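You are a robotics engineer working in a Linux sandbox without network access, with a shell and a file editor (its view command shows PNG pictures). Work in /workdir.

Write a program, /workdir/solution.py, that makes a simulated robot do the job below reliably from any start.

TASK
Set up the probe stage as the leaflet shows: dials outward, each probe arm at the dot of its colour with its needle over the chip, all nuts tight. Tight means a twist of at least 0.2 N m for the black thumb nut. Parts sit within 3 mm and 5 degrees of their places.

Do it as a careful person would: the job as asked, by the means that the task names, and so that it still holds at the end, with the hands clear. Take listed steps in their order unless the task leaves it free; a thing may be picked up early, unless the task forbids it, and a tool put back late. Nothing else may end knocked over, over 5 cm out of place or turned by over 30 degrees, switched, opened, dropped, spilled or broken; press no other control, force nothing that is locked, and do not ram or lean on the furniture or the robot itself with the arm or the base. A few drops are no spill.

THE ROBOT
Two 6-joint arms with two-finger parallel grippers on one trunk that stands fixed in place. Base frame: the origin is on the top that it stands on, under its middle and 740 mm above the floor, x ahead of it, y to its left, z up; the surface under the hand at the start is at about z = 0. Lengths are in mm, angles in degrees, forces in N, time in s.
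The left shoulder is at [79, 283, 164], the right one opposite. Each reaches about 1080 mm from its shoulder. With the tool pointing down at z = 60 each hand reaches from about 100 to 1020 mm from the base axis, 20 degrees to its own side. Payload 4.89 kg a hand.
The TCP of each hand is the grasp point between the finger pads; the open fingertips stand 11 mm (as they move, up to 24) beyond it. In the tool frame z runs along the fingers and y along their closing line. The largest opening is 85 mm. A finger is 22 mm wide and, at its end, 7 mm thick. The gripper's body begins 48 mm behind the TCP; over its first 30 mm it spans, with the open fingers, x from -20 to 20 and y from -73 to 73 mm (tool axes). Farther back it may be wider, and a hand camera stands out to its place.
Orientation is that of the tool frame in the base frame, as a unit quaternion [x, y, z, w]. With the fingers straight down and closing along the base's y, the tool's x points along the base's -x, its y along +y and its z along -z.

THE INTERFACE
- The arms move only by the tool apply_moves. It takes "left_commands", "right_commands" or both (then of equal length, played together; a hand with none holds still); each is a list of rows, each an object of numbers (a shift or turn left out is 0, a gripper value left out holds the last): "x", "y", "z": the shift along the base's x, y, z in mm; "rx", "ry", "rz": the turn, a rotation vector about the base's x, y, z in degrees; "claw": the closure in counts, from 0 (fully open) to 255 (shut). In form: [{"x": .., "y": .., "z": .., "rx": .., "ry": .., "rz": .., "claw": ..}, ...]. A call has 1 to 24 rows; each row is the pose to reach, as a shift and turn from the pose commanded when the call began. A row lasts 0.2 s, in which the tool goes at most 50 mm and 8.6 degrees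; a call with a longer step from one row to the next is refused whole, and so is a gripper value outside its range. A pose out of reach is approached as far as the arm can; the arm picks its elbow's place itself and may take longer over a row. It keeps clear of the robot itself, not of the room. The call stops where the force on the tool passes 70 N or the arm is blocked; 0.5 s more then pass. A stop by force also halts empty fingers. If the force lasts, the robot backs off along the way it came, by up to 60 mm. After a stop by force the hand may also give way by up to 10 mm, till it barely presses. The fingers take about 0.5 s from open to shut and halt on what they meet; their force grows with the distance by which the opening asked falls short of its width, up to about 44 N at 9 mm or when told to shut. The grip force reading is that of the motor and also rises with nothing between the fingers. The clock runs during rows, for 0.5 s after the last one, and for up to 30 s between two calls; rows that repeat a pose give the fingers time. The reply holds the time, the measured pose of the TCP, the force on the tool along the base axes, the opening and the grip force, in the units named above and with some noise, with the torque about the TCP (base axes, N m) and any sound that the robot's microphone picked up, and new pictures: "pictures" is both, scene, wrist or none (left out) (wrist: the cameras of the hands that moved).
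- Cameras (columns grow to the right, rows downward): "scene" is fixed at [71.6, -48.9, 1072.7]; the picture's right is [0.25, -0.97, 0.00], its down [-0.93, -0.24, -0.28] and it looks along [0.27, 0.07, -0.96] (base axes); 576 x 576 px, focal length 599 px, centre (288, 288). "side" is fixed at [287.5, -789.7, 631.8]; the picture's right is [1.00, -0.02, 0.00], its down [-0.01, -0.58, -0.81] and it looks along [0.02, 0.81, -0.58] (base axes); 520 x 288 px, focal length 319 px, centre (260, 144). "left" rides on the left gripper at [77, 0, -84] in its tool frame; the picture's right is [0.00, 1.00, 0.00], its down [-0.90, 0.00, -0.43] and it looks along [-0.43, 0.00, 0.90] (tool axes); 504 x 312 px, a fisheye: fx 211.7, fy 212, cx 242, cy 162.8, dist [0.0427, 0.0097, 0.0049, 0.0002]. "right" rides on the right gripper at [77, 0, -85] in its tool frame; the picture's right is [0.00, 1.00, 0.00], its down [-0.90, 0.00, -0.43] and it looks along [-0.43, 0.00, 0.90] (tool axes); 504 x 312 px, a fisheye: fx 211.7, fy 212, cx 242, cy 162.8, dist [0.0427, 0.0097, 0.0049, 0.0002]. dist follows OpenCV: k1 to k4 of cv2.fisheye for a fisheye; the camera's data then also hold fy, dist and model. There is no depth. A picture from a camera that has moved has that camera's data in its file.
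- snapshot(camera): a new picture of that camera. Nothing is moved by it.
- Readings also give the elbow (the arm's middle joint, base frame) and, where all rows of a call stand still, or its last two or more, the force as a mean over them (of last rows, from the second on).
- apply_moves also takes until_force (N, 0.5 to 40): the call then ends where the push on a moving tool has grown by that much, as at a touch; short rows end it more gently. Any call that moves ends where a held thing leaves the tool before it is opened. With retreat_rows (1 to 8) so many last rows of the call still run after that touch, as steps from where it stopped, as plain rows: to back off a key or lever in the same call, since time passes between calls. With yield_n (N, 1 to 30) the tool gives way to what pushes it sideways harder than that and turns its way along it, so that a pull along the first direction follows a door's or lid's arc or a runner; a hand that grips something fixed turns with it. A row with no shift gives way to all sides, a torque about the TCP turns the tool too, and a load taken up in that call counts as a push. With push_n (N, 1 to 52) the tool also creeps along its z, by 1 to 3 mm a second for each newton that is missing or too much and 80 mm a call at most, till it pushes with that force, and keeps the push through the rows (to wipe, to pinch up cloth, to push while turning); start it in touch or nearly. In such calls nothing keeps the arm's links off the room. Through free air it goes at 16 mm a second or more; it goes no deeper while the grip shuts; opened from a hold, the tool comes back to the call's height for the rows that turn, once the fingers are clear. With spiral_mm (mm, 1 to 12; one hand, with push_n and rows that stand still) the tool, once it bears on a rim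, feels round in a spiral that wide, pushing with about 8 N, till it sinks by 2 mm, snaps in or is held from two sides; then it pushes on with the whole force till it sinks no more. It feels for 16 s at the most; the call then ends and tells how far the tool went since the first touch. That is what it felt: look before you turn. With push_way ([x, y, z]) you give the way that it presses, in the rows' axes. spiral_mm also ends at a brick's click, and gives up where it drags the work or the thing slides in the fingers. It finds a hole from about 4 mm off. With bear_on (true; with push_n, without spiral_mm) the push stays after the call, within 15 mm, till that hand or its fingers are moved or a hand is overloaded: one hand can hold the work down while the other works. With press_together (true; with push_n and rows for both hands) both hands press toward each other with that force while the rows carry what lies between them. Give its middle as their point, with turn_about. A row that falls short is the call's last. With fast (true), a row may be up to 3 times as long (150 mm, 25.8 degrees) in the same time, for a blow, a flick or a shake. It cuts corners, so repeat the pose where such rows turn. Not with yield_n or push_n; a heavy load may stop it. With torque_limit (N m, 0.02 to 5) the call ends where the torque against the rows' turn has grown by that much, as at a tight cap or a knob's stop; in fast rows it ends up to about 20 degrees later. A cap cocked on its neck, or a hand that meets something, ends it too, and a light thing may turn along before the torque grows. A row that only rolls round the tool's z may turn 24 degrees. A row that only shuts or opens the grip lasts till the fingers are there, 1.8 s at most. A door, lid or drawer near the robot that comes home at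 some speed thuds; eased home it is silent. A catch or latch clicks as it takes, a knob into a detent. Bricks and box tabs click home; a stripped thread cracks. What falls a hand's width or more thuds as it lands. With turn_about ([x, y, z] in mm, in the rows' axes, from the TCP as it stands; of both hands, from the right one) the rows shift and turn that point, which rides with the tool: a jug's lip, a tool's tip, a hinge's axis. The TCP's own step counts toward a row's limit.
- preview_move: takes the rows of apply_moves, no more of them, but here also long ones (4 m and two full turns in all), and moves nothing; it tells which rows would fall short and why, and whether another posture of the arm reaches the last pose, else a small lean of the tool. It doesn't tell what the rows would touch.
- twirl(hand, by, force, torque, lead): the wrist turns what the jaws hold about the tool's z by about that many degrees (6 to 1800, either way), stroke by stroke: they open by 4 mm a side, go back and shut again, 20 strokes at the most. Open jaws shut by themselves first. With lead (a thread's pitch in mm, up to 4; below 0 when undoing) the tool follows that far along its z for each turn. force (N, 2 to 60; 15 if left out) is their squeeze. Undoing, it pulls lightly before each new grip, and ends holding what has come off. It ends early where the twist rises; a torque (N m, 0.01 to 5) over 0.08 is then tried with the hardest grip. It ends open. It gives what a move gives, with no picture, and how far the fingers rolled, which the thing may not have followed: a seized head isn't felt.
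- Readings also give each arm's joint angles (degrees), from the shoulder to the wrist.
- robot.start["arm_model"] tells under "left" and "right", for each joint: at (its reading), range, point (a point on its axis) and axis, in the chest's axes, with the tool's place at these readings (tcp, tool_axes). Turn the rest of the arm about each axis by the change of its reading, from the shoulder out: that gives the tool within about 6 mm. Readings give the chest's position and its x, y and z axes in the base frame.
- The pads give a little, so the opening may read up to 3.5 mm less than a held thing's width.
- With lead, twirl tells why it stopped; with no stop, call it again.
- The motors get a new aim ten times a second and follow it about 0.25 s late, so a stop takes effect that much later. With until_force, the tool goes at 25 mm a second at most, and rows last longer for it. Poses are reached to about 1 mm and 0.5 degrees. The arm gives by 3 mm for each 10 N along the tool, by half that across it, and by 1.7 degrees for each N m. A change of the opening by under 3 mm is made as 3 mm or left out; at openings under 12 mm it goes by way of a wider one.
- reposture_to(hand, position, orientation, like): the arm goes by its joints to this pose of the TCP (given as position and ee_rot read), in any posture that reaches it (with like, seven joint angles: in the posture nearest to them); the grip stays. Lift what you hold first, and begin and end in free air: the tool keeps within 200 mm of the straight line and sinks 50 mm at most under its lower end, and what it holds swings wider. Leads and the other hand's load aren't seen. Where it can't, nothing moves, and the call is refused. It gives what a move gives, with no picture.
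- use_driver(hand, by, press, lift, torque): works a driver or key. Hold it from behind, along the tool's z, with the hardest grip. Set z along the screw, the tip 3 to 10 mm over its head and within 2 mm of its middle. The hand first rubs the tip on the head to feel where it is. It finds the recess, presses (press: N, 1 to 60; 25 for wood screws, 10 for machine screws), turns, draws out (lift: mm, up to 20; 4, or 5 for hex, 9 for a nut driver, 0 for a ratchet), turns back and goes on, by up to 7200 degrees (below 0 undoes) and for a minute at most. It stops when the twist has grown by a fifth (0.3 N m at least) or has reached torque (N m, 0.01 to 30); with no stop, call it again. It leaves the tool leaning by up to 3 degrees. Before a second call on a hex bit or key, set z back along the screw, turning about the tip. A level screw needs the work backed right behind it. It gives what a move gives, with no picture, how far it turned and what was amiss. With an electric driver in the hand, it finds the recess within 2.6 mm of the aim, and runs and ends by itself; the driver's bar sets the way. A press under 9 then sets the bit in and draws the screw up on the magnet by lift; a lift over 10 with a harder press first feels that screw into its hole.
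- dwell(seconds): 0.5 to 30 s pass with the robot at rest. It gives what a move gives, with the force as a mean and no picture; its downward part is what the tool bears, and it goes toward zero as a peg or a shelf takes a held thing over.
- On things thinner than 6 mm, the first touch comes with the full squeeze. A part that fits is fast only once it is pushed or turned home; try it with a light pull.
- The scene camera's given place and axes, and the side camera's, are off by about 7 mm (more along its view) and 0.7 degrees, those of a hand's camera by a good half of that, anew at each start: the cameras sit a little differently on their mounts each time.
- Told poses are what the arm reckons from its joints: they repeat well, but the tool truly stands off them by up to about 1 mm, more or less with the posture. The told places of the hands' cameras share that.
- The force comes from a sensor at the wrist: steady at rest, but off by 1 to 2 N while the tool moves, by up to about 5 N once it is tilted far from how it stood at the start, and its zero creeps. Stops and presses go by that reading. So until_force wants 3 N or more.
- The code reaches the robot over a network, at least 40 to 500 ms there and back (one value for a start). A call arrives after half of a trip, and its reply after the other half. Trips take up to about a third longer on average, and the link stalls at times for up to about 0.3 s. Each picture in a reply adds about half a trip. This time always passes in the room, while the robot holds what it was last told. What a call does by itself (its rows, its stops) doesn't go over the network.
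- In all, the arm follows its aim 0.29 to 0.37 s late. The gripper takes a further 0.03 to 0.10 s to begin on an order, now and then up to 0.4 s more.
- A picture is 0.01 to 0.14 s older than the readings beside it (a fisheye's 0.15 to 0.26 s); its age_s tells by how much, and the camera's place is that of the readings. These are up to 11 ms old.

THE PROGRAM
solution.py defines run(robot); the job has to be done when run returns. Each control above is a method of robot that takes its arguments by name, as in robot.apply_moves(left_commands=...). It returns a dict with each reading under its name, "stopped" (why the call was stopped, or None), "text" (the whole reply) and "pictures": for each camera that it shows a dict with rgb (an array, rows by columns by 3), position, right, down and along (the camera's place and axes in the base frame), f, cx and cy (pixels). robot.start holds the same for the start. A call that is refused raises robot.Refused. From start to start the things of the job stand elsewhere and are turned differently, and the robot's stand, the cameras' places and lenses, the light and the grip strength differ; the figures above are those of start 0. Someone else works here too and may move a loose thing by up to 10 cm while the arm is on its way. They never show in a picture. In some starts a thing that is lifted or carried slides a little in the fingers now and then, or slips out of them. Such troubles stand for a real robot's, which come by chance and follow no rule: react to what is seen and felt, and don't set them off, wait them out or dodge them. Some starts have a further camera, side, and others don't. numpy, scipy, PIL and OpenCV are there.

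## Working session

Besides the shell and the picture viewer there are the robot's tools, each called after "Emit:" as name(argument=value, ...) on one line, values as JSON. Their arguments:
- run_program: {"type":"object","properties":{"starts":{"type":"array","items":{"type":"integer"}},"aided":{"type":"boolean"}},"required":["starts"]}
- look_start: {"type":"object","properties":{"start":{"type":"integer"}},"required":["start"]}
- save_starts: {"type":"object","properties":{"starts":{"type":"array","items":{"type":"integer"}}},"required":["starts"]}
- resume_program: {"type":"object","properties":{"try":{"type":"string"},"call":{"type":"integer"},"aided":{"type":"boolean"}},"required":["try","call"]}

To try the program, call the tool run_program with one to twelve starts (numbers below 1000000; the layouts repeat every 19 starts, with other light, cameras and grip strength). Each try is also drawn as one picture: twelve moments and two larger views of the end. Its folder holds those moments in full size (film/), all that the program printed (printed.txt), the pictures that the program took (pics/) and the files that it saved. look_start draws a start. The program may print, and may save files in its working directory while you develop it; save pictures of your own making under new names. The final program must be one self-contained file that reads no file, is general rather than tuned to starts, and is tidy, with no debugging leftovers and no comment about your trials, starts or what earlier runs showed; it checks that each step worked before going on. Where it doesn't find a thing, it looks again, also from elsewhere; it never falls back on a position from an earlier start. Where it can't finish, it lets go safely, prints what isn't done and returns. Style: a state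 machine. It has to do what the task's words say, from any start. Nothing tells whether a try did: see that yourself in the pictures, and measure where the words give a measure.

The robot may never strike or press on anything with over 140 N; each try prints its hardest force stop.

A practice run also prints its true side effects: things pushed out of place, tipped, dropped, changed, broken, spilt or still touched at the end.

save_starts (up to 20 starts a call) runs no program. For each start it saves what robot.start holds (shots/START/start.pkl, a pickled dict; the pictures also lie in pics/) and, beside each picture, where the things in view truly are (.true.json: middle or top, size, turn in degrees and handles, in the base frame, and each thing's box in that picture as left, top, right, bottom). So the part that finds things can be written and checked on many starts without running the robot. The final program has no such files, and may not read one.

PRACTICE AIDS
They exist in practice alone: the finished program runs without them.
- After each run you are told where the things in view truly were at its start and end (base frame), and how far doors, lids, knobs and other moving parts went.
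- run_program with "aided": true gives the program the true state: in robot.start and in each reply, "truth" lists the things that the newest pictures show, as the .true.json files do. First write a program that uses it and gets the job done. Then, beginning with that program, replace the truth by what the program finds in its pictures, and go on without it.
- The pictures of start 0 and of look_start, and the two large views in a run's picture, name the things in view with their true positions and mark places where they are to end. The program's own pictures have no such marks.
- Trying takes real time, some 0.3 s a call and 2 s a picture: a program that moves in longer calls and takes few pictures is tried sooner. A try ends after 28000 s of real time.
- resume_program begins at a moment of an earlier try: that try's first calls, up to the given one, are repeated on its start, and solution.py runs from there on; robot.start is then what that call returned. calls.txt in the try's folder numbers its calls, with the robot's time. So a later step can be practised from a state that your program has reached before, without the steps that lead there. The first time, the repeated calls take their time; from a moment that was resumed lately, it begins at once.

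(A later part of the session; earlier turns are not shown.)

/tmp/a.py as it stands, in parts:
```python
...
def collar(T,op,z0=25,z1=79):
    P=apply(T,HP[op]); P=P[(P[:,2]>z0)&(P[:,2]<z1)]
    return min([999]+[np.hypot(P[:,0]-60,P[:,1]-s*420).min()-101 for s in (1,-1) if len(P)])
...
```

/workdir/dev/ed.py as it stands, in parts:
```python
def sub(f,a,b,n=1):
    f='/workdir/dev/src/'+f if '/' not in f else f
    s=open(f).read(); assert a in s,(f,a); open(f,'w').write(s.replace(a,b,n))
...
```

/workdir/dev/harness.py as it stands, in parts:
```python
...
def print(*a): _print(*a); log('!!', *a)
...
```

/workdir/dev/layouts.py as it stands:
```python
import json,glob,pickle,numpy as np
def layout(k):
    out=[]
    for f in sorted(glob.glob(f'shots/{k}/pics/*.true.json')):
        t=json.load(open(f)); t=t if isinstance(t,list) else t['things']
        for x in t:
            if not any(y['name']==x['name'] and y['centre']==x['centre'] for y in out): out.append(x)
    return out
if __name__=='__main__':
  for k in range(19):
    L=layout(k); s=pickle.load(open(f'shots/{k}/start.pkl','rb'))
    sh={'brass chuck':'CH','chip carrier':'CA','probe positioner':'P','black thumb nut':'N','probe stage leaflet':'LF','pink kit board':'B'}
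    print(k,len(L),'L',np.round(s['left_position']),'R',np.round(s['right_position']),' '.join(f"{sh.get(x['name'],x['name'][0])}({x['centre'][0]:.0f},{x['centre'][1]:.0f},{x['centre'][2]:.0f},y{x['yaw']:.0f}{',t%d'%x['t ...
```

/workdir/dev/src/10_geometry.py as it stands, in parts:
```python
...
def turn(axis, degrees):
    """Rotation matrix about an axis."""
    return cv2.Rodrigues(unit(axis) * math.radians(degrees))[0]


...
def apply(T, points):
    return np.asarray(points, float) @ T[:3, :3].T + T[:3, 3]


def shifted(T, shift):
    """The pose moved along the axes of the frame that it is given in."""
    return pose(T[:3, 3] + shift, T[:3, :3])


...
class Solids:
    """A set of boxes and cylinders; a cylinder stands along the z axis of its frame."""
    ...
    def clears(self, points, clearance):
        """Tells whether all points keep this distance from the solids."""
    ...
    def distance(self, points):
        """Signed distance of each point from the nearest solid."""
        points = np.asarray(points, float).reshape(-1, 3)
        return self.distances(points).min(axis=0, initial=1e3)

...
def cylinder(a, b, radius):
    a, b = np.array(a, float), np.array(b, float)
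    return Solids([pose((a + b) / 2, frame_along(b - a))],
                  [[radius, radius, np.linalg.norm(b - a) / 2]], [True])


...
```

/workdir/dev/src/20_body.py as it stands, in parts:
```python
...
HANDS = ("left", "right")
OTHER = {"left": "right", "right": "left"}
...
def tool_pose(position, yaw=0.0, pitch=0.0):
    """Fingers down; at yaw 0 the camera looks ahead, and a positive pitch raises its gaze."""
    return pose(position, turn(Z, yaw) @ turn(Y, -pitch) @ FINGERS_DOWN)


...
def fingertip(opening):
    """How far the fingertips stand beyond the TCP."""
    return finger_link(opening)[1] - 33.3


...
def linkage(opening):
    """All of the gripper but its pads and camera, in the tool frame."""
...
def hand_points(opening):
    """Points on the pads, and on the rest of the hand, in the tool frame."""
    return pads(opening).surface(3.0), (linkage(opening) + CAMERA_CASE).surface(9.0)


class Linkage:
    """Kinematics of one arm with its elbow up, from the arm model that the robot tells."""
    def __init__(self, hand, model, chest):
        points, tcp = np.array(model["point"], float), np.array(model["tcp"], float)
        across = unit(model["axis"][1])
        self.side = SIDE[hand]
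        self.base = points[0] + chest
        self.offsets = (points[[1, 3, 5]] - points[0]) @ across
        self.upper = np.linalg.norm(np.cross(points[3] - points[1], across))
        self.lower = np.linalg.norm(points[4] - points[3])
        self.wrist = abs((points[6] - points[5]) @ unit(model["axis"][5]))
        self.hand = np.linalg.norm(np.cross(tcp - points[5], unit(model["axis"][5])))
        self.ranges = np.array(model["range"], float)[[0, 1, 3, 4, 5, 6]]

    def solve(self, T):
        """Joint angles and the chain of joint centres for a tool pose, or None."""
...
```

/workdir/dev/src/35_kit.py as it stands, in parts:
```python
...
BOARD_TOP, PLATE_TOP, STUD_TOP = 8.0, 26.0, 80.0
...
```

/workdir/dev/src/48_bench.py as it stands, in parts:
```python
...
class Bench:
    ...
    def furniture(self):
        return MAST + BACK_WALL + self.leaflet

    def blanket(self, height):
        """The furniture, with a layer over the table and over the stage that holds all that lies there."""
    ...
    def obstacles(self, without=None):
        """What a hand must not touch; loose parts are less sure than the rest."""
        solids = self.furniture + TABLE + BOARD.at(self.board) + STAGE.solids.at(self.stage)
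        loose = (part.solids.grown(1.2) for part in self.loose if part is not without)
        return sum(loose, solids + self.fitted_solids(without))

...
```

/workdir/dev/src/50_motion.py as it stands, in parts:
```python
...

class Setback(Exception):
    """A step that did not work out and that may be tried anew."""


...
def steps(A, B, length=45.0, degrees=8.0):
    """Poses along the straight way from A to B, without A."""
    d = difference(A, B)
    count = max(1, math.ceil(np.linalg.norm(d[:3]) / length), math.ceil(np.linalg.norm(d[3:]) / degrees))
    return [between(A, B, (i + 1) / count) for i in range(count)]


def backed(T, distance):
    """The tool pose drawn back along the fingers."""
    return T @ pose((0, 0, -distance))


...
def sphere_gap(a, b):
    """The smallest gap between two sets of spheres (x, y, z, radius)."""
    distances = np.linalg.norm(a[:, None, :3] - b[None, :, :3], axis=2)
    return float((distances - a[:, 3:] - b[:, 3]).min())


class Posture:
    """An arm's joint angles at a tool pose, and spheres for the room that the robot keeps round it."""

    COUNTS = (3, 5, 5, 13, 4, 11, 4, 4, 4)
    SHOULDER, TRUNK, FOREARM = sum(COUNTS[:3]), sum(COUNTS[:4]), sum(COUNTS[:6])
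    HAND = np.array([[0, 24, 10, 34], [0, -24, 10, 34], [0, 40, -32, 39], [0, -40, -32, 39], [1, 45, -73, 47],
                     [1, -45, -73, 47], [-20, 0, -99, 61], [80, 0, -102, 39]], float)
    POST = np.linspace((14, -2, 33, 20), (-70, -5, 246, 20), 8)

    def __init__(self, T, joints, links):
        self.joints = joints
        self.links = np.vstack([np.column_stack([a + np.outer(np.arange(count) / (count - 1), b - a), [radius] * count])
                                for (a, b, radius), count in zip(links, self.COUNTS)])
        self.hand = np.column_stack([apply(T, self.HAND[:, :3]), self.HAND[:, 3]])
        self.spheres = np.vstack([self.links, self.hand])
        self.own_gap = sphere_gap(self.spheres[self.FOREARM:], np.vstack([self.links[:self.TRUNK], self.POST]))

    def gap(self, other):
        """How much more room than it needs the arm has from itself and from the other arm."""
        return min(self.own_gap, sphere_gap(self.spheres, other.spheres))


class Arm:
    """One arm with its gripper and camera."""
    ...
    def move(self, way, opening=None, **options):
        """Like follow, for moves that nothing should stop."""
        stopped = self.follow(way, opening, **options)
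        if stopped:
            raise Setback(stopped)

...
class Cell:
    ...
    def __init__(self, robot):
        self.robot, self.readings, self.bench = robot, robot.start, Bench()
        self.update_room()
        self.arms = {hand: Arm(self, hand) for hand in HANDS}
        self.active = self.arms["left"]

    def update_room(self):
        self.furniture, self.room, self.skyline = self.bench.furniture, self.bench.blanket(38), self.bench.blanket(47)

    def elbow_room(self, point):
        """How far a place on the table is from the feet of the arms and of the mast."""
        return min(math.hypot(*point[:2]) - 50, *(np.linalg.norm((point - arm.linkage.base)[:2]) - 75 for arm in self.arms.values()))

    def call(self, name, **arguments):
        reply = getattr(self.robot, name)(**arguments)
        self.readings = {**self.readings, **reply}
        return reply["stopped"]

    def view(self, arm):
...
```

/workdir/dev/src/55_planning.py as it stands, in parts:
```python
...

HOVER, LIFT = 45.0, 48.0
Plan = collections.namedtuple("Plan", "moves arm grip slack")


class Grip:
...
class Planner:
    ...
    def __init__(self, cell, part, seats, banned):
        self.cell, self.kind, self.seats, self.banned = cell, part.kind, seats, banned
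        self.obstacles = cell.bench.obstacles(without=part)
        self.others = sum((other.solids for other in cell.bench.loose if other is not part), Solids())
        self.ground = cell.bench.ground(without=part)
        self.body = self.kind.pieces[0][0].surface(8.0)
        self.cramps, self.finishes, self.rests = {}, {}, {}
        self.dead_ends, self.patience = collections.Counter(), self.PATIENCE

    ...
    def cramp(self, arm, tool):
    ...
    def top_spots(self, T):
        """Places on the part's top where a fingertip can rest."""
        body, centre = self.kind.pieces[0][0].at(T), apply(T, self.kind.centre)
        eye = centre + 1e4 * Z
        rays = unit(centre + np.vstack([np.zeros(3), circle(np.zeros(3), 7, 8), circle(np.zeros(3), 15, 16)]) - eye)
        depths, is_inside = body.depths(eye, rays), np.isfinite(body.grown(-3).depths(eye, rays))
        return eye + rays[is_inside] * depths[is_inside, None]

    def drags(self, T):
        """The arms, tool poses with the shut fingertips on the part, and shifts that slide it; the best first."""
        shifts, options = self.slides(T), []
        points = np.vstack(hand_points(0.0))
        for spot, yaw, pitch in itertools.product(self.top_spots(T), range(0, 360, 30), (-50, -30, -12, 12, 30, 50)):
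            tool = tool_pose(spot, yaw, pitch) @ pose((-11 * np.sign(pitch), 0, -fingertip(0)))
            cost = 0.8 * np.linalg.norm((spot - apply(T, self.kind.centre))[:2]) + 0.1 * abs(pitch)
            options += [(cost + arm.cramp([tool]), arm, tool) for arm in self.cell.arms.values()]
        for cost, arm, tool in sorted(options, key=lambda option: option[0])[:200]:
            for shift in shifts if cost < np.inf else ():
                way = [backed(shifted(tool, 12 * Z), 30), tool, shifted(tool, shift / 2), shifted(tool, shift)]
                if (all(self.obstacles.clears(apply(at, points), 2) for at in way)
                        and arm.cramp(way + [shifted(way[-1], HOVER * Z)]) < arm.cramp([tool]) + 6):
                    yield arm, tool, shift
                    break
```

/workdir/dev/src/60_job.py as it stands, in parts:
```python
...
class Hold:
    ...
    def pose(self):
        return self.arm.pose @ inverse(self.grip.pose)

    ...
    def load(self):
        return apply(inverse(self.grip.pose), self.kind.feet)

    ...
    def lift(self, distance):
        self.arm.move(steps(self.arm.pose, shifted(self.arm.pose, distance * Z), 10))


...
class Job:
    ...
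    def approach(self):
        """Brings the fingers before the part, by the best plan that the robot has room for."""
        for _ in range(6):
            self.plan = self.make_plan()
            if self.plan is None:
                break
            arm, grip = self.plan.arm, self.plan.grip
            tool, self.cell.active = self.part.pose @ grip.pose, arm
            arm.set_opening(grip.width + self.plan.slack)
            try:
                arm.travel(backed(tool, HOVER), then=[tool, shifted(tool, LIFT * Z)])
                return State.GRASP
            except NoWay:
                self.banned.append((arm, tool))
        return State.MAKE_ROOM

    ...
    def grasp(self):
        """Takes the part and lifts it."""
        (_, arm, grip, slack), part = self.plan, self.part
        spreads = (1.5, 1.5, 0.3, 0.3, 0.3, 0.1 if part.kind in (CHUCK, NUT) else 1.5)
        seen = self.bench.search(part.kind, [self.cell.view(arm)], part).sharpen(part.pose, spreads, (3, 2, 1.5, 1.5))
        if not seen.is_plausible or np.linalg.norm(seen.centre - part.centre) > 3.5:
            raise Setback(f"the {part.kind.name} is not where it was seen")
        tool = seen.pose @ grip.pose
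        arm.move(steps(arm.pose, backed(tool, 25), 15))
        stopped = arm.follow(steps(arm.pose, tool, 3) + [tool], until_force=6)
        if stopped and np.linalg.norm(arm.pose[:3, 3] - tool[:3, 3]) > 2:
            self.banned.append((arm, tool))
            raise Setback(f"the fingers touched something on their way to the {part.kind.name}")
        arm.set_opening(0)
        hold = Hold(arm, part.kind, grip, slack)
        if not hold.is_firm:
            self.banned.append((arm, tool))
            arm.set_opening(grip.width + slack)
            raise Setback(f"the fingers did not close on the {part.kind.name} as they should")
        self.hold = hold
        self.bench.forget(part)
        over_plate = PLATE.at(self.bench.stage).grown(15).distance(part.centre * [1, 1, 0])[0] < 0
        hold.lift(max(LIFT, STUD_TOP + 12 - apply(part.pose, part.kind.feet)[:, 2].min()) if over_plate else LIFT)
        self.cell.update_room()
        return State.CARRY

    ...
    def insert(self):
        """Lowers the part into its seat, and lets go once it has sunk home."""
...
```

```bash
cd /workdir && cat dev/t20.py && cat dev/all20.sh dev/hard.py dev/ed.py dev/x.sh dev/show.sh && cat dev/harness.py dev/stop_early.py
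```

```text
import pickle,glob,sys,time,os
for f in sorted(glob.glob('dev/src/*.py')): exec(compile(open(f).read(),f,'exec'))
exec(open('dev/mock.py').read())
K=int(sys.argv[1]); exec(open('dev/harness.py').read().replace("open('log.txt'","open('/tmp/mock%d.txt'"%K).replace("pickle.dump(_SHOTS, open('shots.pkl', 'wb')); ",""))
KIND={'brass chuck':CHUCK,'chip carrier':CARRIER,'probe positioner':POSITIONER,'black thumb nut':NUT,**{k.name:k for k in PROBE_ARMS.values()}}
class World(Mock):
    def __init__(s,k):
        super().__init__(k); s.stage=pose((273,[t for t in s.truth if 'board' in t['name']][0]['centre'][1],0)); s.parts=[]; s.held=None
        g=Ground(BOARD.at(s.stage))
        for t in s.truth:
            if t['name'] not in KIND: continue
            kind=KIND[t['name']]; best=None
            for d in range(0,360,15):
                R=turn(turn(Z,d)@X,t['tilt'])
                if t['tilt']>60: R=turn(X,90*(1 if d<180 else -1))
                R=turn(Z,t['yaw']-heading(R[:,0]))@R; T=pose(t['centre']-R@_MID[kind],R)
                f=apply(T,kind.feet); gap=abs((f[:,2]-g.under(f)).min())
                if best is None or gap<best[0]: best=gap,T
            T=best[1]; f=apply(T,kind.pieces[0][0].surface(3.)); T[2,3]-=min((f[:,2]-g.under(f)).min(),0)
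            s.parts.append(Sighting(kind,T))
    def tool(s,h): return pose(s.r[h+'_position'],Rotation.from_quat(s.r[h+'_ee_rot']).as_matrix())
    def apply_moves(s,**kw):
        h='left' if 'left_commands' in kw else 'right'; rows=kw[h+'_commands']; j=_J[0]; stopped=None
        before=s.tool(h); super().apply_moves(**kw)
        if 'push_n' in kw and not s.held:
            p=min(s.parts,key=lambda p:np.linalg.norm(p.centre-apply(before,(0,0,24)))); p.pose=shifted(p.pose,(s.tool(h)-before)[:3,3])
        if s.held and 'claw' not in rows[-1]:
            if s.held[0]==h:
                s.held[1].pose=s.tool(h)@s.held[2]
                if 'until_force' in kw:
                    d=j.target[2,3]-s.held[1].pose[2,3]
                    if d>0: s.r[h+'_position'][2]+=d; s.held[1].pose=s.tool(h)@s.held[2]; stopped='touch'
        elif rows[-1].get('claw')==255 and _STATE[0]=='GRASP':
            p=min(s.parts,key=lambda p:np.linalg.norm(p.centre-apply(s.tool(h),(0,0,20)))); s.held=(h,p,inverse(s.tool(h))@p.pose)
            y=apply(s.held[2],p.kind.pieces[0][0].surface(2.))[:,1]; s.r[h+'_opening']=y.max()-y.min()
        elif s.held and s.held[0]==h: s.held=None
        return dict(s.r,stopped=stopped,text='')
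    def twirl(s,hand,**kw):
        p=min(s.parts,key=lambda p:np.linalg.norm(p.centre-apply(s.tool(hand),(0,0,20)))); p.pose=shifted(p.pose,-7.5*Z); s.r[hand+'_position'][2]-=7.5
        return dict(s.r,stopped='the twist at the wrist rose to the torque asked for',text='')
    def snapshot(s,camera): return dict(super().snapshot(camera),truth=None)
W=World(K)
if len(sys.argv)>2: exec(sys.argv[2])
find_stage=lambda p:W.stage
calibrate=lambda ps,st,o:(np.zeros(6),W.stage,.8)
dot_colours=lambda *a:(RED,YELLOW,GREEN,BLUE)
fit_pose=lambda ps,m,T,*a:(T.copy(),.7)
class View:
    def __init__(s,p,st): s.picture,s.eye=p,p.eye[:3,3]
def take_stock(self,views,area):
    for p in W.parts:
        if self.missing(p.kind)>0 and not any(np.linalg.norm(p.centre-o.centre)<8 for o in self.loose+self.fitted): self.loose.append(Sighting(p.kind,p.pose.copy()))
Bench.take_stock=take_stock
def fl(self,v): y=[t for t in W.truth if 'leaflet' in t['name']][0]['centre'][1]; self.leaflet=leaflet_space(y-240,y+240)
Bench.find_leaflet=fl
def near(kind,c): return Sighting(kind,min((p for p in W.parts if p.kind is kind),key=lambda p:np.linalg.norm(p.centre-c)).pose.copy(),.7)
_sharpen=lambda self,T,*a,**k:near(self.kind,apply(T,self.kind.centre))
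Search.around=lambda self,c,*a:near(self.kind,c)
t0=time.time(); run(W); _print(K,'calls',W.n,'cpu %.0f'%(time.time()-t0))
#!/bin/sh
cd /workdir; for k in ${@:-0 1 2 3 4 5 6 7 8 9 10 11 12 13 14 15 16 17 18}; do echo $k; done | OMP_NUM_THREADS=1 OPENBLAS_NUM_THREADS=1 xargs -P2 -I{} sh -c 'timeout 200 python3 dev/t20.py {} > /tmp/o{}.txt 2>&1; echo "{}: $(grep -v "^The probe\|calls" /tmp/o{}.txt | sort | uniq -c | tr -s " " | cut -c1-90 | tr "\n" ";") previews refused $(grep -c refused /tmp/mock{}.txt)"'
# exec'd inside t20 (after W is built): best gaps for the parts near bases
import sys
cell=Cell(W); b=cell.bench; b.stage=b.board=W.stage; b.loose=[Sighting(p.kind,p.pose) for p in W.parts]
y=[t for t in W.truth if 'leaflet' in t['name']][0]['centre'][1]; b.leaflet=leaflet_space(y-240,y+240); cell.update_room()
rich={}
for a in cell.arms.values():
    rich[a.hand]=[]
    for f in range(-90,171,15):
        for r,z in ((370,370),(260,640),(560,300)):
            f2=SIDE[a.hand]*min(f,165); T=tool_pose(a.linkage.base*[1,1,0]+turn(Z,f2)@[r,a.linkage.offsets[2],z],f2); p=a.posture(T)
            if p and p.own_gap>10 and (MAST.distance(p.spheres[Posture.SHOULDER:,:3])-p.spheres[Posture.SHOULDER:,3]).min()>20: rich[a.hand].append(((f,r),p))
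for part in b.loose:
    d=[np.linalg.norm((part.centre-a.linkage.base)[:2]) for a in cell.arms.values()]
    if min(d)>160: continue
    pl=Planner(cell,part,[],[]); grips,poses,tips=all_grips(part.kind); T=part.pose
    leans=pl.lean(poses,T[2,:3],pl.MOST_ROLL); u=np.flatnonzero(leans<pl.STEEPEST); u=u[pl.above_ground(T,tips[u])]; res=[]
    for i in u:
        tool=T@poses[i]; P=[tool,backed(tool,HOVER),shifted(tool,35*Z)]
        for a in cell.arms.values():
            ps=[a.fits(t) for t in P]
            if not all(ps): continue
            g0=max(min(p.gap(q) for p in ps) for _,q in a.other.parks); own=min(p.own_gap for p in ps)
            res.append((g0,own,i,a,ps))
    out=[]
    for near in (True,False):
        rs=[r for r in res if (np.linalg.norm((part.centre-r[3].linkage.base)[:2])<200)==near]; rs.sort(key=lambda r:-r[0]); ok=[]
        for r in rs[:150]:
            if pl.slack(T,grips[r[2]]) is not None: ok.append(r)
            if len(ok)>=12: break
        if not ok: out.append('-'); continue
        r=ok[0]; s='%s gap %.0f lean %.0f'%('own' if near else 'far',r[0],leans[r[2]])
        if not near:
            g,k,l=max((min(p.gap(q) for p in r[4]),k,leans[r[2]]) for r in ok for k,q in rich[r[3].other.hand]); s+=' rich %.0f %s lean %.0f'%(g,k,l)
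        out.append(s)
    _print(K,part.kind.name[:10],part.centre.round(),'d %.0f tilt %.0f'%(min(d),angle(T[:3,2],Z)),'|',' | '.join(out))
sys.exit()
def sub(f,a,b,n=1):
    f='/workdir/dev/src/'+f if '/' not in f else f
    s=open(f).read(); assert a in s,(f,a); open(f,'w').write(s.replace(a,b,n))
def cut(f,a,b,new):
    f='/workdir/dev/src/'+f if '/' not in f else f
    s=open(f).read(); i=s.index(a); j=s.index(b,i) if b else len(s); open(f,'w').write(s[:i]+new+s[j:])
#!/bin/sh
# usage: x.sh < script ; runs the script after the sources and shots helpers
cd /workdir; cat dev/src/*.py dev/shots.py - > /tmp/x_$$.py; timeout ${1:-500} python3 /tmp/x_$$.py; rm /tmp/x_$$.py
#!/bin/sh
sed -e "s/stopped in row \([0-9]*\) ([a-z]* hand): the force on the tool changed by as much as was asked.*/TOUCH \1/" -e "s/'until_force'/uf/" $1/log.txt | tr -s ' ' | cut -c1-${2:-190}

# ---- development harness ----
import pickle, time, traceback, zlib
np.set_printoptions(precision=1, suppress=True, linewidth=200)
_LOG = open('log.txt', 'w'); _SHOTS = []; _J = [None]; _T0 = time.time(); _STATE = ['']; _N = [0]
def log(*a):
    c = _J[0].cell.readings['clock'] if _J[0] else 0
    _print('%6.1f' % c, *a, file=_LOG, flush=True)
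_print = print
def fmt(T): return '%s yaw %.1f tilt %.1f' % (T[:3, 3], heading(T[:, 0]), angle(T[:3, 2], Z))
_call = Cell.call
def call(self, name, **kw):
    stopped = _call(self, name, **kw); r = self.readings
    h = kw.get('hand') or ('left' if 'left_commands' in kw else 'right')
    opts = {k: v for k, v in kw.items() if 'commands' not in k and k != 'hand'}
    rows = kw.get(h + '_commands', [])
    extra = [t[:200] for t in r['text'].split('\n') if not t.startswith(('left_', 'right_', 'chest', 'clock', 'stopped', 'truth')) and 'joints allow' not in t and t]
    if opts or stopped or extra or len(rows) == 1 or VERBOSE:
        log('    ', name[:5], h[0], len(rows), opts, np.array(r[h + '_position']), 'F', np.array(r[h + '_force']), 'o', r[h + '_opening'], (stopped or '')[:200], extra or '')
    return stopped
VERBOSE = False
Cell.call = call
def picture(self):
    o = self.cell.robot.snapshot(camera=self.hand); data = o['pictures'][self.hand]; sp = self.blinds(self.posture(self.pose)); j = _J[0]
    d = dict(data); d['rgb'] = cv2.imencode('.png', np.asarray(data['rgb'], np.uint8))[1]
    _SHOTS.append(dict(tag=_STATE[0], hand=self.hand, data=d, tool=self.pose, opening=self.opening, spheres=sp, truth=o.get('truth'), mount=self.mount,
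                       clock=self.cell.readings['clock'], stage=j.bench.stage, board=j.bench.board, loose=[(p.kind.name, p.pose) for p in j.bench.loose],
                       fitted=[(p.kind.name, p.pose) for p in j.bench.fitted], part=j.part and (j.part.kind.name, j.part.pose),
                       hold=j.hold and (j.hold.kind.name, j.hold.grip.pose, j.hold.planned.pose, j.hold.grip.width), seat=j.seat and (j.seat.kind.name, j.seat.pose)))
    p = Picture(data, self.pose, self.opening, self.mount, sp); p.index = len(_SHOTS) - 1
    return p
Arm.picture = picture
_MID = {CHUCK: (0, 0, 8), CARRIER: (0, 0, 7.5), POSITIONER: (6.5, 0, 17), NUT: (0, 0, 7), **{k: (-27, 0, 4.5) for k in PROBE_ARMS.values()}}
def truth_of(kind, T):
    tr = [t for t in (_SHOTS[-1]['truth'] or []) if kind.name in t['name']]
    if not tr: return ''
    m = apply(T, _MID[kind]); t = min(tr, key=lambda t: np.linalg.norm(m - t['centre']))
    return '| err %s yaw %.0f/%.0f tilt %.0f/%.0f' % (m - t['centre'], heading(T[:, 0]), t['yaw'], angle(T[:3, 2], Z), t['tilt'])
_advance = Job.advance
def advance(self, state):
    _J[0] = self; _STATE[0] = state.name; t = time.process_time()
    log(state.name, self.seat.name if self.seat else self.part.kind.name if self.part else '', '#%d' % len(_SHOTS)) if state is not State.CHOOSE else None
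    nxt = _advance(self, state)
    if state in (State.SURVEY, State.SEARCH):
        log('   missing', {k.name: self.bench.missing(k) for k in Bench.STOCK if self.bench.missing(k)})
        if state is State.SURVEY: log('   ', ' '.join('%s(%.0f,%.0f,t%.0f)' % (p.kind.name[:3], *p.centre[:2], angle(p.pose[:3, 2], Z)) for p in self.bench.loose))
    if time.process_time() - t > 8: log('   cpu %.0f' % (time.process_time() - t))
    if nxt is State.RECOVER: _N[0] += 1
    if STOP(self, state): return State.FINISH
    return nxt
def STOP(job, state): return False
Job.advance = advance
def print(*a): _print(*a); log('!!', *a)
_look = Job.look_closely
def look_closely(self, part, views):
    f = _look(self, part, views)
    log('   seen in', [v.picture.index for v in views], *(('%s sup %.2f share %.2f lead %.0f' % (fmt(f.pose), f.support, f.share, f.lead), truth_of(f.kind, f.pose)) if f else ('nothing',)))
    return f
Job.look_closely = look_closely
_plan = Job.make_plan
def make_plan(self):
    r = _plan(self)
    if r:
        moves, arm, g, sl = r; T = self.part.pose @ g.pose
        log('   plan', moves, arm.hand, 'lean %.0f/%.0f yaw %.0f tip %s cost %.0f slack %.0f' % (angle(T[:3, 2], -Z), angle(g.pose[:3, 2], -Z), lean_and_yaw(T)[1], apply(g.pose, (0, 0, fingertip(g.width))), g.cost, sl))
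    return r
Job.make_plan = make_plan
_sharpen = Search.sharpen
def sharpen(self, T, *a, **k):
    s = _sharpen(self, T, *a, **k); _LAST.append(s); del _LAST[:-40]
    if _STATE[0] in ('GRASP', 'TIGHTEN'): log('   hover #%d shift %s yaw %.1f sup %.2f share %.2f' % (len(_SHOTS) - 1, s.centre - apply(T, self.kind.centre), wrap(heading(s.pose[:, 0]) - heading(T[:, 0])), s.support, s.share), truth_of(self.kind, s.pose))
    return s
_LAST = []
Search.sharpen = sharpen
_measure = Hold.measure
def measure(self, bench):
    del _LAST[:]
    v = _measure(self, bench); tool = self.arm.pose
    s = min(_LAST, key=lambda s: np.abs(s.pose - self.pose).max())
    a, b = inverse(self.planned.pose), inverse(self.grip.pose)
    log('   in hand #%d fit %d shift %s turn %s sup %.2f' % (len(_SHOTS) - 1, _LAST.index(s), apply(b, self.kind.centre) - apply(a, self.kind.centre), turn_vector(b[:3, :3] @ a[:3, :3].T), s.support), truth_of(self.kind, self.pose))
    return v
Hold.measure = measure
_fit_pose = fit_pose
def fit_pose(pictures, model, T, *a):
    r = _fit_pose(pictures, model, T, *a)
    if _STATE[0] != 'LOCATE': log('   stage', r[0][:3, 3], 'd', difference(T, r[0])[[0, 1, 5]], 'sup %.2f' % r[1])
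    return r
_calibrate = calibrate
def calibrate(*a):
    r = _calibrate(*a); log('   mount', r[0], 'stage', fmt(r[1]), 'sup %.2f' % r[2]); return r
_lower = Hold.lower
def lower(self, T, *a):
    _lower(self, T, *a); log('   lowered: off', (self.pose - T)[:3, 3], 'yaw %.1f' % wrap(heading(self.pose[:, 0]) - heading(T[:, 0])), 'target', T[:3, 3])
Hold.lower = lower
_misfit = Seat.misfit
def misfit(self, *a):
    r = _misfit(self, *a)
    if _STATE[0] != 'INSPECT': log('   misfit', np.array(r))
    return r
Seat.misfit = misfit
_allows = Arm.allows
def allows(self, way):
    r = _allows(self, way)
    if not r:
        picked = sorted(set(np.linspace(0, len(way) - 1, 24).round().astype(int)))
        try: t = self.cell.robot.preview_move(**self.rows([way[i] for i in picked]))["text"]
        except Exception as e: t = str(e)
        log('   preview refused', self.hand, self.pose[:3, 3], way[-1][:3, 3], 'other', self.other.pose[:3, 3], t[:300].replace('\n', ' '))
    return r
Arm.allows = allows
_run = run
def run(robot):
    try: _run(robot)
    except Exception: log(traceback.format_exc()); _print(traceback.format_exc()[-600:])
    pickle.dump(_SHOTS, open('shots.pkl', 'wb')); _print('sim %.0f s, real %.0f s, %d pictures' % (_J[0].cell.readings['clock'], time.time() - _T0, len(_SHOTS)))
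def STOP(job, state): return (job.cell.readings['clock'] > 3200 or _N[0] >= 10) and state in (State.CHOOSE, State.RECOVER)
```

```bash
cd /workdir && cat dev/shots.py dev/t18.py dev/pc_load.py; cat dev/mock.py | head -80
```

```text
# helpers to re-load harness shots: exec after the solution's source
import pickle, glob
np.set_printoptions(precision=2, suppress=True, linewidth=200)
KINDS = {k.name: k for k in Bench.STOCK}
def load(run): return pickle.load(open('/workdir/runs/%s/shots.pkl' % run, 'rb'))
def pic(s):
    d = dict(s['data']); d['rgb'] = cv2.imdecode(d['rgb'], 1)
    return Picture(d, s['tool'], s['opening'], s['mount'], s['spheres'])
def view(s): return View(pic(s), bench_of(s))
def bench_of(s):
    b = Bench(); b.stage = s['stage']; b.board = s.get('board', s['stage'])
    b.loose = [Sighting(KINDS[n], T) for n, T in s['loose']]; b.fitted = [Sighting(KINDS[n], T) for n, T in s['fitted']]
    return b
def crop(p, point, r=45, zoom=4, draw=()):
    img = cv2.resize(np.clip(p.image, 0, 255).astype(np.uint8), None, fx=zoom, fy=zoom, interpolation=cv2.INTER_CUBIC)
    for model, T, col in draw:
        pts, tan = model.outline(apply(inverse(T), p.eye[:3, 3]))[:2]
        for a, b in zip(p.project(apply(T, pts - 0.6 * tan)), p.project(apply(T, pts + 0.6 * tan))):
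            cv2.line(img, tuple(((a + .5) * zoom).astype(int).tolist()), tuple(((b + .5) * zoom).astype(int).tolist()), col, 1)
    c = (p.project(np.array([point], float))[0] * zoom).astype(int); R = r * zoom
    img = cv2.copyMakeBorder(img, R, R, R, R, cv2.BORDER_CONSTANT); c = np.clip(c, 0, np.array(img.shape[1::-1]) - 2 * R)
    return img[c[1]:c[1] + 2 * R, c[0]:c[0] + 2 * R]
def sheet(imgs, cols=3, name='/tmp/v.png'):
    imgs = list(imgs); imgs += [np.zeros_like(imgs[0])] * (-len(imgs) % cols)
    cv2.imwrite(name, np.vstack([np.hstack(imgs[i:i + cols]) for i in range(0, len(imgs), cols)])[..., ::-1])
import pickle,glob,sys,time
for f in sorted(glob.glob('dev/src/[0-6]*.py')): exec(compile(open(f).read(),f,'exec'))
exec(open('dev/mock.py').read()); np.set_printoptions(precision=1,suppress=True)
m=Mock(0); c=Cell(m); st=pose((273,-10,0)); c.bench.stage=st; c.bench.leaflet=leaflet_space(-250,230); c.update_room()
S=[s[0] for s in leaflet_steps((RED,YELLOW,GREEN,BLUE))]
for seat in S:
    k=seat.kind
    t0=time.time(); print(k.name,len(all_grips(k)[0]),'%.1f'%(time.time()-t0))
    for up in k.ups:
        R=turn(Z,40)@resting_turn(up); T=pose((300,-300,8-(k.pieces[0][0].surface(8.)@R.T)[:,2].min()),R)
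        part=Sighting(k,T); t0=time.time(); out=''
        for i in range(5):
            P=Planner(c,Sighting(k,T),seat.poses(st),[]); r=P.shortest_plan(T)
            if not r: out+=' NO PLAN'; break
            moves,arm,g,sl=r; last,tg,s2=next(P.destinations(arm,g,T,moves))
            out+=' | %d%s %.0f->%.0f tip %s c%.0f at %s'%(moves,arm.hand[0],angle((T@g.pose)[:3,2],-Z),angle((tg@g.pose)[:3,2],-Z),apply(g.pose,(0,0,fingertip(g.width))).round(),g.cost,tg[:2,3].round())
            T=tg
            if last: break
        print('  ',up,'%.1fs'%(time.time()-t0),out,flush=True)
    c.bench.fitted.append(Sighting(k,st@seat.pose))
import re
D=[]
for f in sorted(glob.glob('/workdir/runs/01[23]_start*/probe.pkl')):
    model,out=pickle.load(open(f,'rb')); LK={h:Linkage(h,model[h],np.array([0,0,164.])) for h in HANDS}
    for o in out:
        m=re.search(r'short: row ([\d, ]*)\(row \d+: (.*?); short by ([\d.]+) mm and ([\d.]+)',o['text'])
        o['first']=int(m[1].split(',')[0])-1 if m else None; o['why']=m[2] if m else o['text'][:30]; o['short']=float(m[3]) if m else 0
        D.append(o)
def post(h,T): return Posture(T,*LK[h].solve(T))
import pickle,glob,sys,time
sys.path.insert(0,'dev')
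from layouts import layout
class Mock:
    class Refused(Exception): pass
    def __init__(s,k):
        s.k=k; s.start=pickle.load(open(f'shots/{k}/start.pkl','rb')); s.r={k:v for k,v in s.start.items() if k not in('pictures','arm_model')}; s.n=0; s.previews=0
        s.truth=layout(k)
        if not any('board' in t['name'] for t in s.truth): s.truth.append(dict(name='pink kit board',centre=[325,-10,8],size=[760,320,16]))
    def apply_moves(s,**kw):
        for h in HANDS:
            rows=kw.get(h+'_commands')
            if not rows: continue
            assert len(rows)<=24
            prev=np.eye(4)
            for r in rows:
                T=pose([r.get(a,0) for a in 'xyz'],turn_by([r.get(a,0) for a in('rx','ry','rz')])); d=difference(prev,T); prev=T
                assert np.linalg.norm(d[:3])<=50 and np.linalg.norm(d[3:])<=(24 if np.hypot(*d[3:5])<.5 and np.linalg.norm(d[:3])<1 else 8.6),d
                if 'claw' in r: s.r[h+'_opening']=85.2*(1-r['claw']/255)
            s.r[h+'_position']=np.array(s.r[h+'_position'])+T[:3,3]
            s.r[h+'_ee_rot']=Rotation.from_matrix(T[:3,:3]@Rotation.from_quat(s.r[h+'_ee_rot']).as_matrix()).as_quat()
            s.r['clock']+=.2*len(rows)+.8
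        s.n+=1; return dict(s.r)
    STRICT=3.0
    def preview_move(s,**kw):
        s.previews+=1; s.r['clock']+=.4; h='left' if 'left_commands' in kw else 'right'
        lk={k:Linkage(k,s.start['arm_model'][k],np.array([0,0,164.])) for k in HANDS}
        tool=lambda k:pose(s.r[k+'_position'],Rotation.from_quat(s.r[k+'_ee_rot']).as_matrix())
        T=tool(OTHER[h]); oth=Posture(T,*lk[OTHER[h]].solve(T)); T0=tool(h); need=s.STRICT+max(s.r[h+'_opening']-40,0)*.17
        need=min(need,Posture(T0,*lk[h].solve(T0)).gap(oth)-.5)
        for i,r in enumerate(kw[h+'_commands']):
            T=pose(T0[:3,3]+[r[a] for a in 'xyz'],turn_by([r[a] for a in('rx','ry','rz')])@T0[:3,:3]); q=lk[h].solve(T)
            if not q or Posture(T,*q).gap(oth)<need: return dict(text='would fall short: row %d of %d gap %.0f'%(i+1,len(kw[h+'_commands']),Posture(T,*q).gap(oth) if q else -99))
        return dict(text='every row is in reach')
    def snapshot(s,camera):
        T=pose(s.r[camera+'_position'],Rotation.from_quat(s.r[camera+'_ee_rot']).as_matrix()); d=dict(s.start['pictures'][camera])
        d.update(position=apply(T,LENS),right=T[:3,1],down=T[:3,:3]@[-.903,0,-.429],along=T[:3,:3]@[-.429,0,.903])
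        return dict(pictures={camera:d},truth=s.truth,stopped=None)
```

```bash
cd /workdir && cat dev/probe_base.py; ls runs/015_start0 runs/015_start2; cp -r dev/src dev/src_bak2
```

```text
import pickle, re, time
def run(robot):
    cell = Cell(robot); L, R = cell.arms['left'], cell.arms['right']; out = []
    for arm in (L, R):
        arm.move(steps(arm.pose, shifted(arm.pose, (345 - arm.pose[2, 3]) * Z))); arm.withdraw(); arm.set_opening(40)
    far = abs(robot.start['left_position'][0] - 526.1) < 1
    arm = L if far else R; other = arm.other; centre = R.linkage.base * [1, 1, 0]; way_in = turn(Z, 55) @ X
    print(other.go_aside(other.park_pose(SIDE[other.hand] * 165)))
    print(arm.go_aside(tool_pose(centre + 300 * way_in + 170 * Z, -90 if far else 55)))
    def first(lead, rows):
        try: text = robot.preview_move(**arm.rows(lead + rows))['text']
        except robot.Refused as e: return None, str(e)
        m = re.search(r'short: row ([\d, ]*)\(row \d+: (.*?); short by ([\d.]+) mm', text)
        return (int(m[1].split(',')[0]) - 1 - len(lead), m[2] + ' ' + m[3]) if m else (len(rows), 'ok')
    for opening in (0, 14, 26, 40, 60):
        arm.set_opening(opening); here = arm.pose
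        cases = [(l, s, 2) for l in (-15, 0, 15, 30, 45, 60) for s in (0, 45, 90, 135, 180, 270)]
        if opening in (0, 40): cases += [(l, s, z) for l in (0, 45) for s in (0, 90, 180) for z in (15, 30, 45, 60, 80, 100)]
        for lean, spin, z in cases:
            Rm = tool_pose((0, 0, 0), 55 + 180, lean)[:3, :3] @ turn(Z, spin)
            low = apply(pose(R=Rm), hand_points(opening)[0])[:, 2].min()
            at = lambda r: pose(centre + r * way_in + (z - low) * Z, Rm)
            if not arm.posture(at(260)): continue
            lead = list(arm.sweeps(here, shifted(at(260), 60 * Z)))[1]
            lead = [lead[j] for j in sorted(set(np.linspace(0, len(lead) - 1, 7).round().astype(int)))]
            rs = np.arange(250, 80, -10.0); k, why = first(lead, [at(r) for r in rs])
            if k is None or k < 1 or k == len(rs): out.append((arm.hand, opening, lean, spin, z, None, why, None)); continue
            fine = rs[k - 1] - np.arange(0, 11.0); k2, why2 = first(lead, [at(r) for r in [250, rs[k - 1] + 20] + list(fine)])
            r = rs[k - 1] - (k2 - 3); out.append((arm.hand, opening, lean, spin, z, r, why + '|' + why2, at(r)))
    pickle.dump((robot.start['arm_model'], other.pose, out), open('probe.pkl', 'wb')); print(len(out))
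runs/015_start0:
calls.txt
film
film.png
pics
printed.txt
probe.pkl
solution.py

runs/015_start2:
calls.txt
film
film.png
pics
printed.txt
probe.pkl
solution.py
```

```bash
cd /workdir && cat > /tmp/e.py <<'EOF'
import sys; sys.path.insert(0,'/workdir/dev')
from ed import *
sub('20_body.py','''        self.ranges = np.array(model["range"], float)[[0, 1, 3, 4, 5, 6]]
''','''        self.ranges = np.array(model["range"], float)[[0, 1, 3, 4, 5, 6]]
        self.collar = cylinder((*self.base[:2], 25), (*self.base[:2], 79), 101)
''')
sub('50_motion.py','''    SHOULDER, TRUNK, FOREARM = sum(COUNTS[:3]), sum(COUNTS[:4]), sum(COUNTS[:6])''','''    FOOT, SHOULDER, TRUNK, FOREARM = COUNTS[0], sum(COUNTS[:3]), sum(COUNTS[:4]), sum(COUNTS[:6])''')
sub('50_motion.py','np.vstack([self.links[:self.TRUNK], self.POST]))','np.vstack([self.links[self.FOOT:self.TRUNK], self.POST]))')
sub('50_motion.py','sphere_gap(self.spheres, other.spheres))','sphere_gap(self.spheres[self.FOOT:], other.spheres[self.FOOT:]))')
sub('50_motion.py','''        self.update_room()
        self.arms = {hand: Arm(self, hand) for hand in HANDS}
        self.active = self.arms["left"]

    def update_room(self):
        self.furniture, self.room, self.skyline = self.bench.furniture, self.bench.blanket(38), self.bench.blanket(47)
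''','''        self.arms = {hand: Arm(self, hand) for hand in HANDS}
        self.active = self.arms["left"]
        self.collars = sum((arm.linkage.collar for arm in self.arms.values()), Solids())
        self.update_room()

    def update_room(self):
        self.furniture, self.room, self.skyline = (
            solids + self.collars for solids in (self.bench.furniture, self.bench.blanket(38), self.bench.blanket(47)))

    def lifted(self, tool, opening, height=LIFT):
        """Where a hand goes with a part: straight up, or back along the fingers from under an arm's collar."""
        above, points = shifted(tool, height * Z), np.vstack(hand_points(opening))
        is_free = all(self.collars.clears(apply(T, points), 1.2) for T in steps(tool, above, 12))
        return above if is_free else backed(tool, HOVER)
''')
sub('55_planning.py','HOVER, LIFT = 45.0, 48.0\n','')
sub('50_motion.py','class Setback(Exception):','HOVER, LIFT = 45.0, 48.0\n\n\nclass Setback(Exception):')
sub('55_planning.py','self.obstacles = cell.bench.obstacles(without=part)','self.obstacles = cell.bench.obstacles(without=part) + cell.collars')
sub('55_planning.py','''        for spot, yaw, pitch in itertools.product(self.top_spots(T), range(0, 360, 30), (-50, -30, -12, 12, 30, 50)):
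            tool = tool_pose(spot, yaw, pitch) @ pose((-11 * np.sign(pitch), 0, -fingertip(0)))
            cost = 0.8 * np.linalg.norm((spot - apply(T, self.kind.centre))[:2]) + 0.1 * abs(pitch)
            options += [(cost + arm.cramp([tool]), arm, tool) for arm in self.cell.arms.values()]
''','''        for spot, yaw, pitch, spin in itertools.product(self.top_spots(T), range(0, 360, 30), (12, 35, 55), (0, 90, 180, 270)):
            tool = tool_pose(spot, yaw, pitch) @ pose(R=turn(Z, spin))
            tool = tool @ pose(np.sign(tool[2, :3].round(3)) * [11, 7.5, fingertip(0)])
            if self.cell.furniture.clears(apply(tool, points), 2):
                cost = 0.8 * np.linalg.norm((spot - apply(T, self.kind.centre))[:2]) + 0.1 * pitch
                options += [(cost + arm.cramp([tool]), arm, tool) for arm in self.cell.arms.values()]
''')
sub('60_job.py','then=[tool, shifted(tool, LIFT * Z)])','then=[tool, self.cell.lifted(tool, arm.opening)])')
sub('60_job.py','''        hold.lift(max(LIFT, STUD_TOP + 12 - apply(part.pose, part.kind.feet)[:, 2].min()) if over_plate else LIFT)
''','''        height = max(LIFT, STUD_TOP + 12 - apply(part.pose, part.kind.feet)[:, 2].min()) if over_plate else LIFT
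        arm.move(steps(arm.pose, self.cell.lifted(arm.pose, grip.width, height), 10))
''')
# mock: collar + spheres
sub('/workdir/dev/mock.py','''            if not q or Posture(T,*q).gap(oth)<need:''','''            pts=apply(T,np.vstack(hand_points(round(s.r[h+'_opening']))))
            if q and not all(l.collar.clears(pts,0) for l in lk.values()): return dict(text='would fall short: row %d collar'%(i+1))
            if not q or Posture(T,*q).gap(oth)<need:''')
EOF
python3 /tmp/e.py && dev/x.sh 300 <<'EOF'
import pickle
for k in (0,2):
    model,other,out=pickle.load(open('/workdir/runs/015_start%d/probe.pkl'%k,'rb')); LK={h:Linkage(h,model[h],np.array([0,0,164.])) for h in HANDS}
    rows=[]
    for hand,opening,lean,spin,z,r,why,T in out:
        if r is None: continue
        oth=Posture(other,*LK[OTHER[hand]].solve(other)); q=LK[hand].solve(T)
        if not q: continue
        P=Posture(T,*q); c=LK['right'].collar.distance(apply(T,np.vstack(hand_points(opening)))).min()
        rows.append((c,P.gap(oth),opening,lean,spin,z,r,why[:40]))
    a=np.array([r[:2] for r in rows]); m=np.minimum(a[:,0]-1.2,a[:,1]+3)
    print(k,len(a),'model margin at the true limit: percentiles',np.percentile(m,[0,5,25,50,75,95,100]).round(1))
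    for r,mm in zip(rows,m):
        if mm>3: print('   ',np.round(r[:2],1),r[2:])
EOF
```

```text
0 244 model margin at the true limit: percentiles [-16.3 -10.6  -5.7  -3.5  -1.5  -0.2   1.4]
2 214 model margin at the true limit: percentiles [-19.4  -7.8  -3.5  -1.5  18.5  23.4  24.8]
    [114.   17.8] (0, 0, 0, 2, np.float64(248.0), "the arm would meet the robot's body 10.0")
    [96.2 17.1] (0, 0, 45, 2, np.float64(247.0), "the arm would meet the robot's body 10.0")
    [84.8 17.1] (0, 0, 90, 2, np.float64(247.0), "the arm would meet the robot's body 10.0")
    [71.  17.8] (0, 0, 135, 2, np.float64(248.0), "the arm would meet the robot's body 10.0")
    [49.5 18.6] (0, 0, 180, 2, np.float64(249.0), "the arm would meet the robot's body 10.0")
    [86.8 18.6] (0, 0, 270, 2, np.float64(249.0), "the arm would meet the robot's body 11.0")
    [53.8 20.9] (0, 15, 0, 2, np.float64(170.0), "the arm would meet the robot's body 12.0")
    [39.9 20.6] (0, 15, 45, 2, np.float64(169.0), "the arm would meet the robot's body 11.0")
    [32.9 20.2] (0, 15, 90, 2, np.float64(170.0), "the arm would meet the robot's body 13.0")
    [39.8 16.3] (0, 15, 135, 2, np.float64(169.0), "the arm would meet the robot's body 12.0")
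    [33.8 20.9] (0, 15, 270, 2, np.float64(171.0), "the arm would meet the robot's body 4.0|")
    [107.5  18.4] (0, 0, 0, 15, np.float64(236.0), "the arm would meet the robot's body 9.0|")
    [99.8 21.4] (0, 0, 0, 30, np.float64(221.0), "the arm would meet the robot's body 4.0|")
    [79.6 12.8] (0, 0, 0, 45, np.float64(200.0), "the arm would meet the robot's body 13.0")
    [75.9 17.7] (0, 0, 90, 15, np.float64(235.0), "the arm would meet the robot's body 9.0|")
    [68.1 20.9] (0, 0, 90, 30, np.float64(220.0), "the arm would meet the robot's body 4.0|")
    [60.   8.8] (0, 0, 90, 45, np.float64(198.0), "the arm would meet the robot's body 11.0")
    [48.1 19.1] (0, 0, 180, 15, np.float64(237.0), "the arm would meet the robot's body 10.0")
    [53.7 14.4] (0, 0, 180, 30, np.float64(222.0), "the arm would meet the robot's body 5.0|")
    [113.2  17.2] (14, 0, 0, 2, np.float64(247.0), "the arm would meet the robot's body 10.0")
    [95.4 17.2] (14, 0, 45, 2, np.float64(247.0), "the arm would meet the robot's body 10.0")
    [83.1 17.2] (14, 0, 90, 2, np.float64(247.0), "the arm would meet the robot's body 10.0")
    [70.2 17.2] (14, 0, 135, 2, np.float64(247.0), "the arm would meet the robot's body 10.0")
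    [48.8 18. ] (14, 0, 180, 2, np.float64(248.0), "the arm would meet the robot's body 10.0")
    [85.  18.8] (14, 0, 270, 2, np.float64(249.0), "the arm would meet the robot's body 10.0")
    [53.3 20.4] (14, 15, 0, 2, np.float64(169.0), "the arm would meet the robot's body 12.0")
    [36.5 20.3] (14, 15, 45, 2, np.float64(167.0), "the arm would meet the robot's body 10.0")
    [30.1 20.4] (14, 15, 90, 2, np.float64(168.0), "the arm would meet the robot's body 11.0")
    [37.4 14.6] (14, 15, 135, 2, np.float64(168.0), "the arm would meet the robot's body 10.0")
    [32.  21.8] (14, 15, 270, 2, np.float64(170.0), "the arm would meet the robot's body 13.0")
    [114.   17.7] (26, 0, 0, 2, np.float64(248.0), "the arm would meet the robot's body 10.0")
    [94.9 16.9] (26, 0, 45, 2, np.float64(247.0), "the arm would meet the robot's body 10.0")
    [81.9 16.9] (26, 0, 90, 2, np.float64(247.0), "the arm would meet the robot's body 10.0")
    [70.9 17.7] (26, 0, 135, 2, np.float64(248.0), "the arm would meet the robot's body 10.0")
    [49.4 18.5] (26, 0, 180, 2, np.float64(249.0), "the arm would meet the robot's body 10.0")
    [83.9 18.5] (26, 0, 270, 2, np.float64(249.0), "the arm would meet the robot's body 11.0")
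    [55.  20.7] (26, 15, 0, 2, np.float64(170.0), "the arm would meet the robot's body 13.0")
    [33.6 19. ] (26, 15, 45, 2, np.float64(166.0), "the arm would meet the robot's body 10.0")
    [26.8 20.2] (26, 15, 90, 2, np.float64(167.0), "the arm would meet the robot's body 10.0")
    [34.6 13.2] (26, 15, 135, 2, np.float64(167.0), "the arm would meet the robot's body 10.0")
    [28.8 21.1] (26, 15, 270, 2, np.float64(169.0), "the arm would meet the robot's body 11.0")
    [114.6  17.6] (40, 0, 0, 2, np.float64(249.0), "the arm would meet the robot's body 11.0")
    [95.5 16.8] (40, 0, 45, 2, np.float64(248.0), "the arm would meet the robot's body 10.0")
    [82.9 17.6] (40, 0, 90, 2, np.float64(249.0), "the arm would meet the robot's body 10.0")
    [71.4 17.6] (40, 0, 135, 2, np.float64(249.0), "the arm would meet the robot's body 11.0")
    [49.7 18.3] (40, 0, 180, 2, np.float64(250.0), "the arm would meet the robot's body 11.0")
    [56.2 19.7] (40, 15, 0, 2, np.float64(170.0), "the arm would meet the robot's body 4.0|")
    [30.2 19. ] (40, 15, 45, 2, np.float64(166.0), "the arm would meet the robot's body 10.0")
    [21.7 19.1] (40, 15, 90, 2, np.float64(166.0), "the arm would meet the robot's body 10.0")
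    [31.1 13.2] (40, 15, 135, 2, np.float64(167.0), "the arm would meet the robot's body 10.0")
    [43.4  1.2] (40, 15, 180, 2, np.float64(171.0), "the arm would meet the robot's body 4.0|")
    [23.7 19.9] (40, 15, 270, 2, np.float64(168.0), "the arm would meet the robot's body 11.0")
    [107.8  17.9] (40, 0, 0, 15, np.float64(237.0), "the arm would meet the robot's body 10.0")
    [101.   21.2] (40, 0, 0, 30, np.float64(223.0), "the arm would meet the robot's body 6.0|")
    [83.  15.3] (40, 0, 0, 45, np.float64(202.0), "the arm would meet the robot's body 5.0|")
    [78.9  0.3] (40, 0, 0, 100, np.float64(187.0), "the arm would meet the robot's body 10.0")
    [75.5 17.9] (40, 0, 90, 15, np.float64(237.0), "the arm would meet the robot's body 10.0")
    [66.  20.6] (40, 0, 90, 30, np.float64(222.0), "the arm would meet the robot's body 5.0|")
    [50.7 12.6] (40, 0, 90, 45, np.float64(201.0), "the arm would meet the robot's body 4.0|")
    [48.3 19.3] (40, 0, 180, 15, np.float64(239.0), "the arm would meet the robot's body 11.0")
    [52.5 15.6] (40, 0, 180, 30, np.float64(223.0), "the arm would meet the robot's body 6.0|")
    [61.7 19.2] (60, 15, 0, 2, np.float64(173.0), "the arm would meet the robot's body 6.0|")
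    [28.  20.4] (60, 15, 45, 2, np.float64(168.0), "the arm would meet the robot's body 11.0")
    [14.2 20.3] (60, 15, 90, 2, np.float64(167.0), "the arm would meet the robot's body 10.0")
    [28.9 16.1] (60, 15, 135, 2, np.float64(169.0), "the arm would meet the robot's body 11.0")
    [40.9  4.9] (60, 15, 180, 2, np.float64(174.0), "the arm would meet the robot's body 7.0|")
    [16.2 21.2] (60, 15, 270, 2, np.float64(169.0), "the arm would meet the robot's body 12.0")
```

```bash
cd /workdir && time dev/all20.sh; grep -l MAKE_ROOM /tmp/mock*.txt
```

```text
1:  1 sim 873 s, real 18 s, 153 pictures; previews refused 2
0:  1 sim 909 s, real 21 s, 158 pictures; previews refused 2
3:  1 sim 789 s, real 16 s, 143 pictures; previews refused 2
2:  1 sim 868 s, real 20 s, 158 pictures; previews refused 3
5:  1 sim 773 s, real 17 s, 148 pictures; previews refused 2
4:  1 sim 816 s, real 18 s, 143 pictures; previews refused 2
6:  1 Not done: the blue probe arm at the blue dot, the thumb nut at the red dot, the thumb n; 6 make_room: there is no way to take the blue probe arm; 1 sim 523 s, real 14 s, 99 pictures; previews refused 0
7:  1 sim 895 s, real 19 s, 164 pictures; previews refused 0
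8:  1 sim 963 s, real 20 s, 173 pictures; previews refused 2
9:  1 sim 808 s, real 17 s, 148 pictures; previews refused 2
10:  1 sim 958 s, real 20 s, 168 pictures; previews refused 2
11:  1 sim 874 s, real 19 s, 159 pictures; previews refused 0
13:  1 sim 800 s, real 16 s, 143 pictures; previews refused 2
12:  1 sim 901 s, real 18 s, 158 pictures; previews refused 6
14:  1 sim 830 s, real 17 s, 143 pictures; previews refused 14
15:  1 sim 850 s, real 17 s, 151 pictures; previews refused 1
17:  1 sim 771 s, real 16 s, 143 pictures; previews refused 2
16:  1 sim 841 s, real 17 s, 148 pictures; previews refused 2
18:  1 sim 793 s, real 17 s, 143 pictures; previews refused 2
/tmp/mock15.txt
/tmp/mock6.txt
/tmp/mock7.txt
real	3m0.448s
user	5m37.842s
sys	0m2.977s
```

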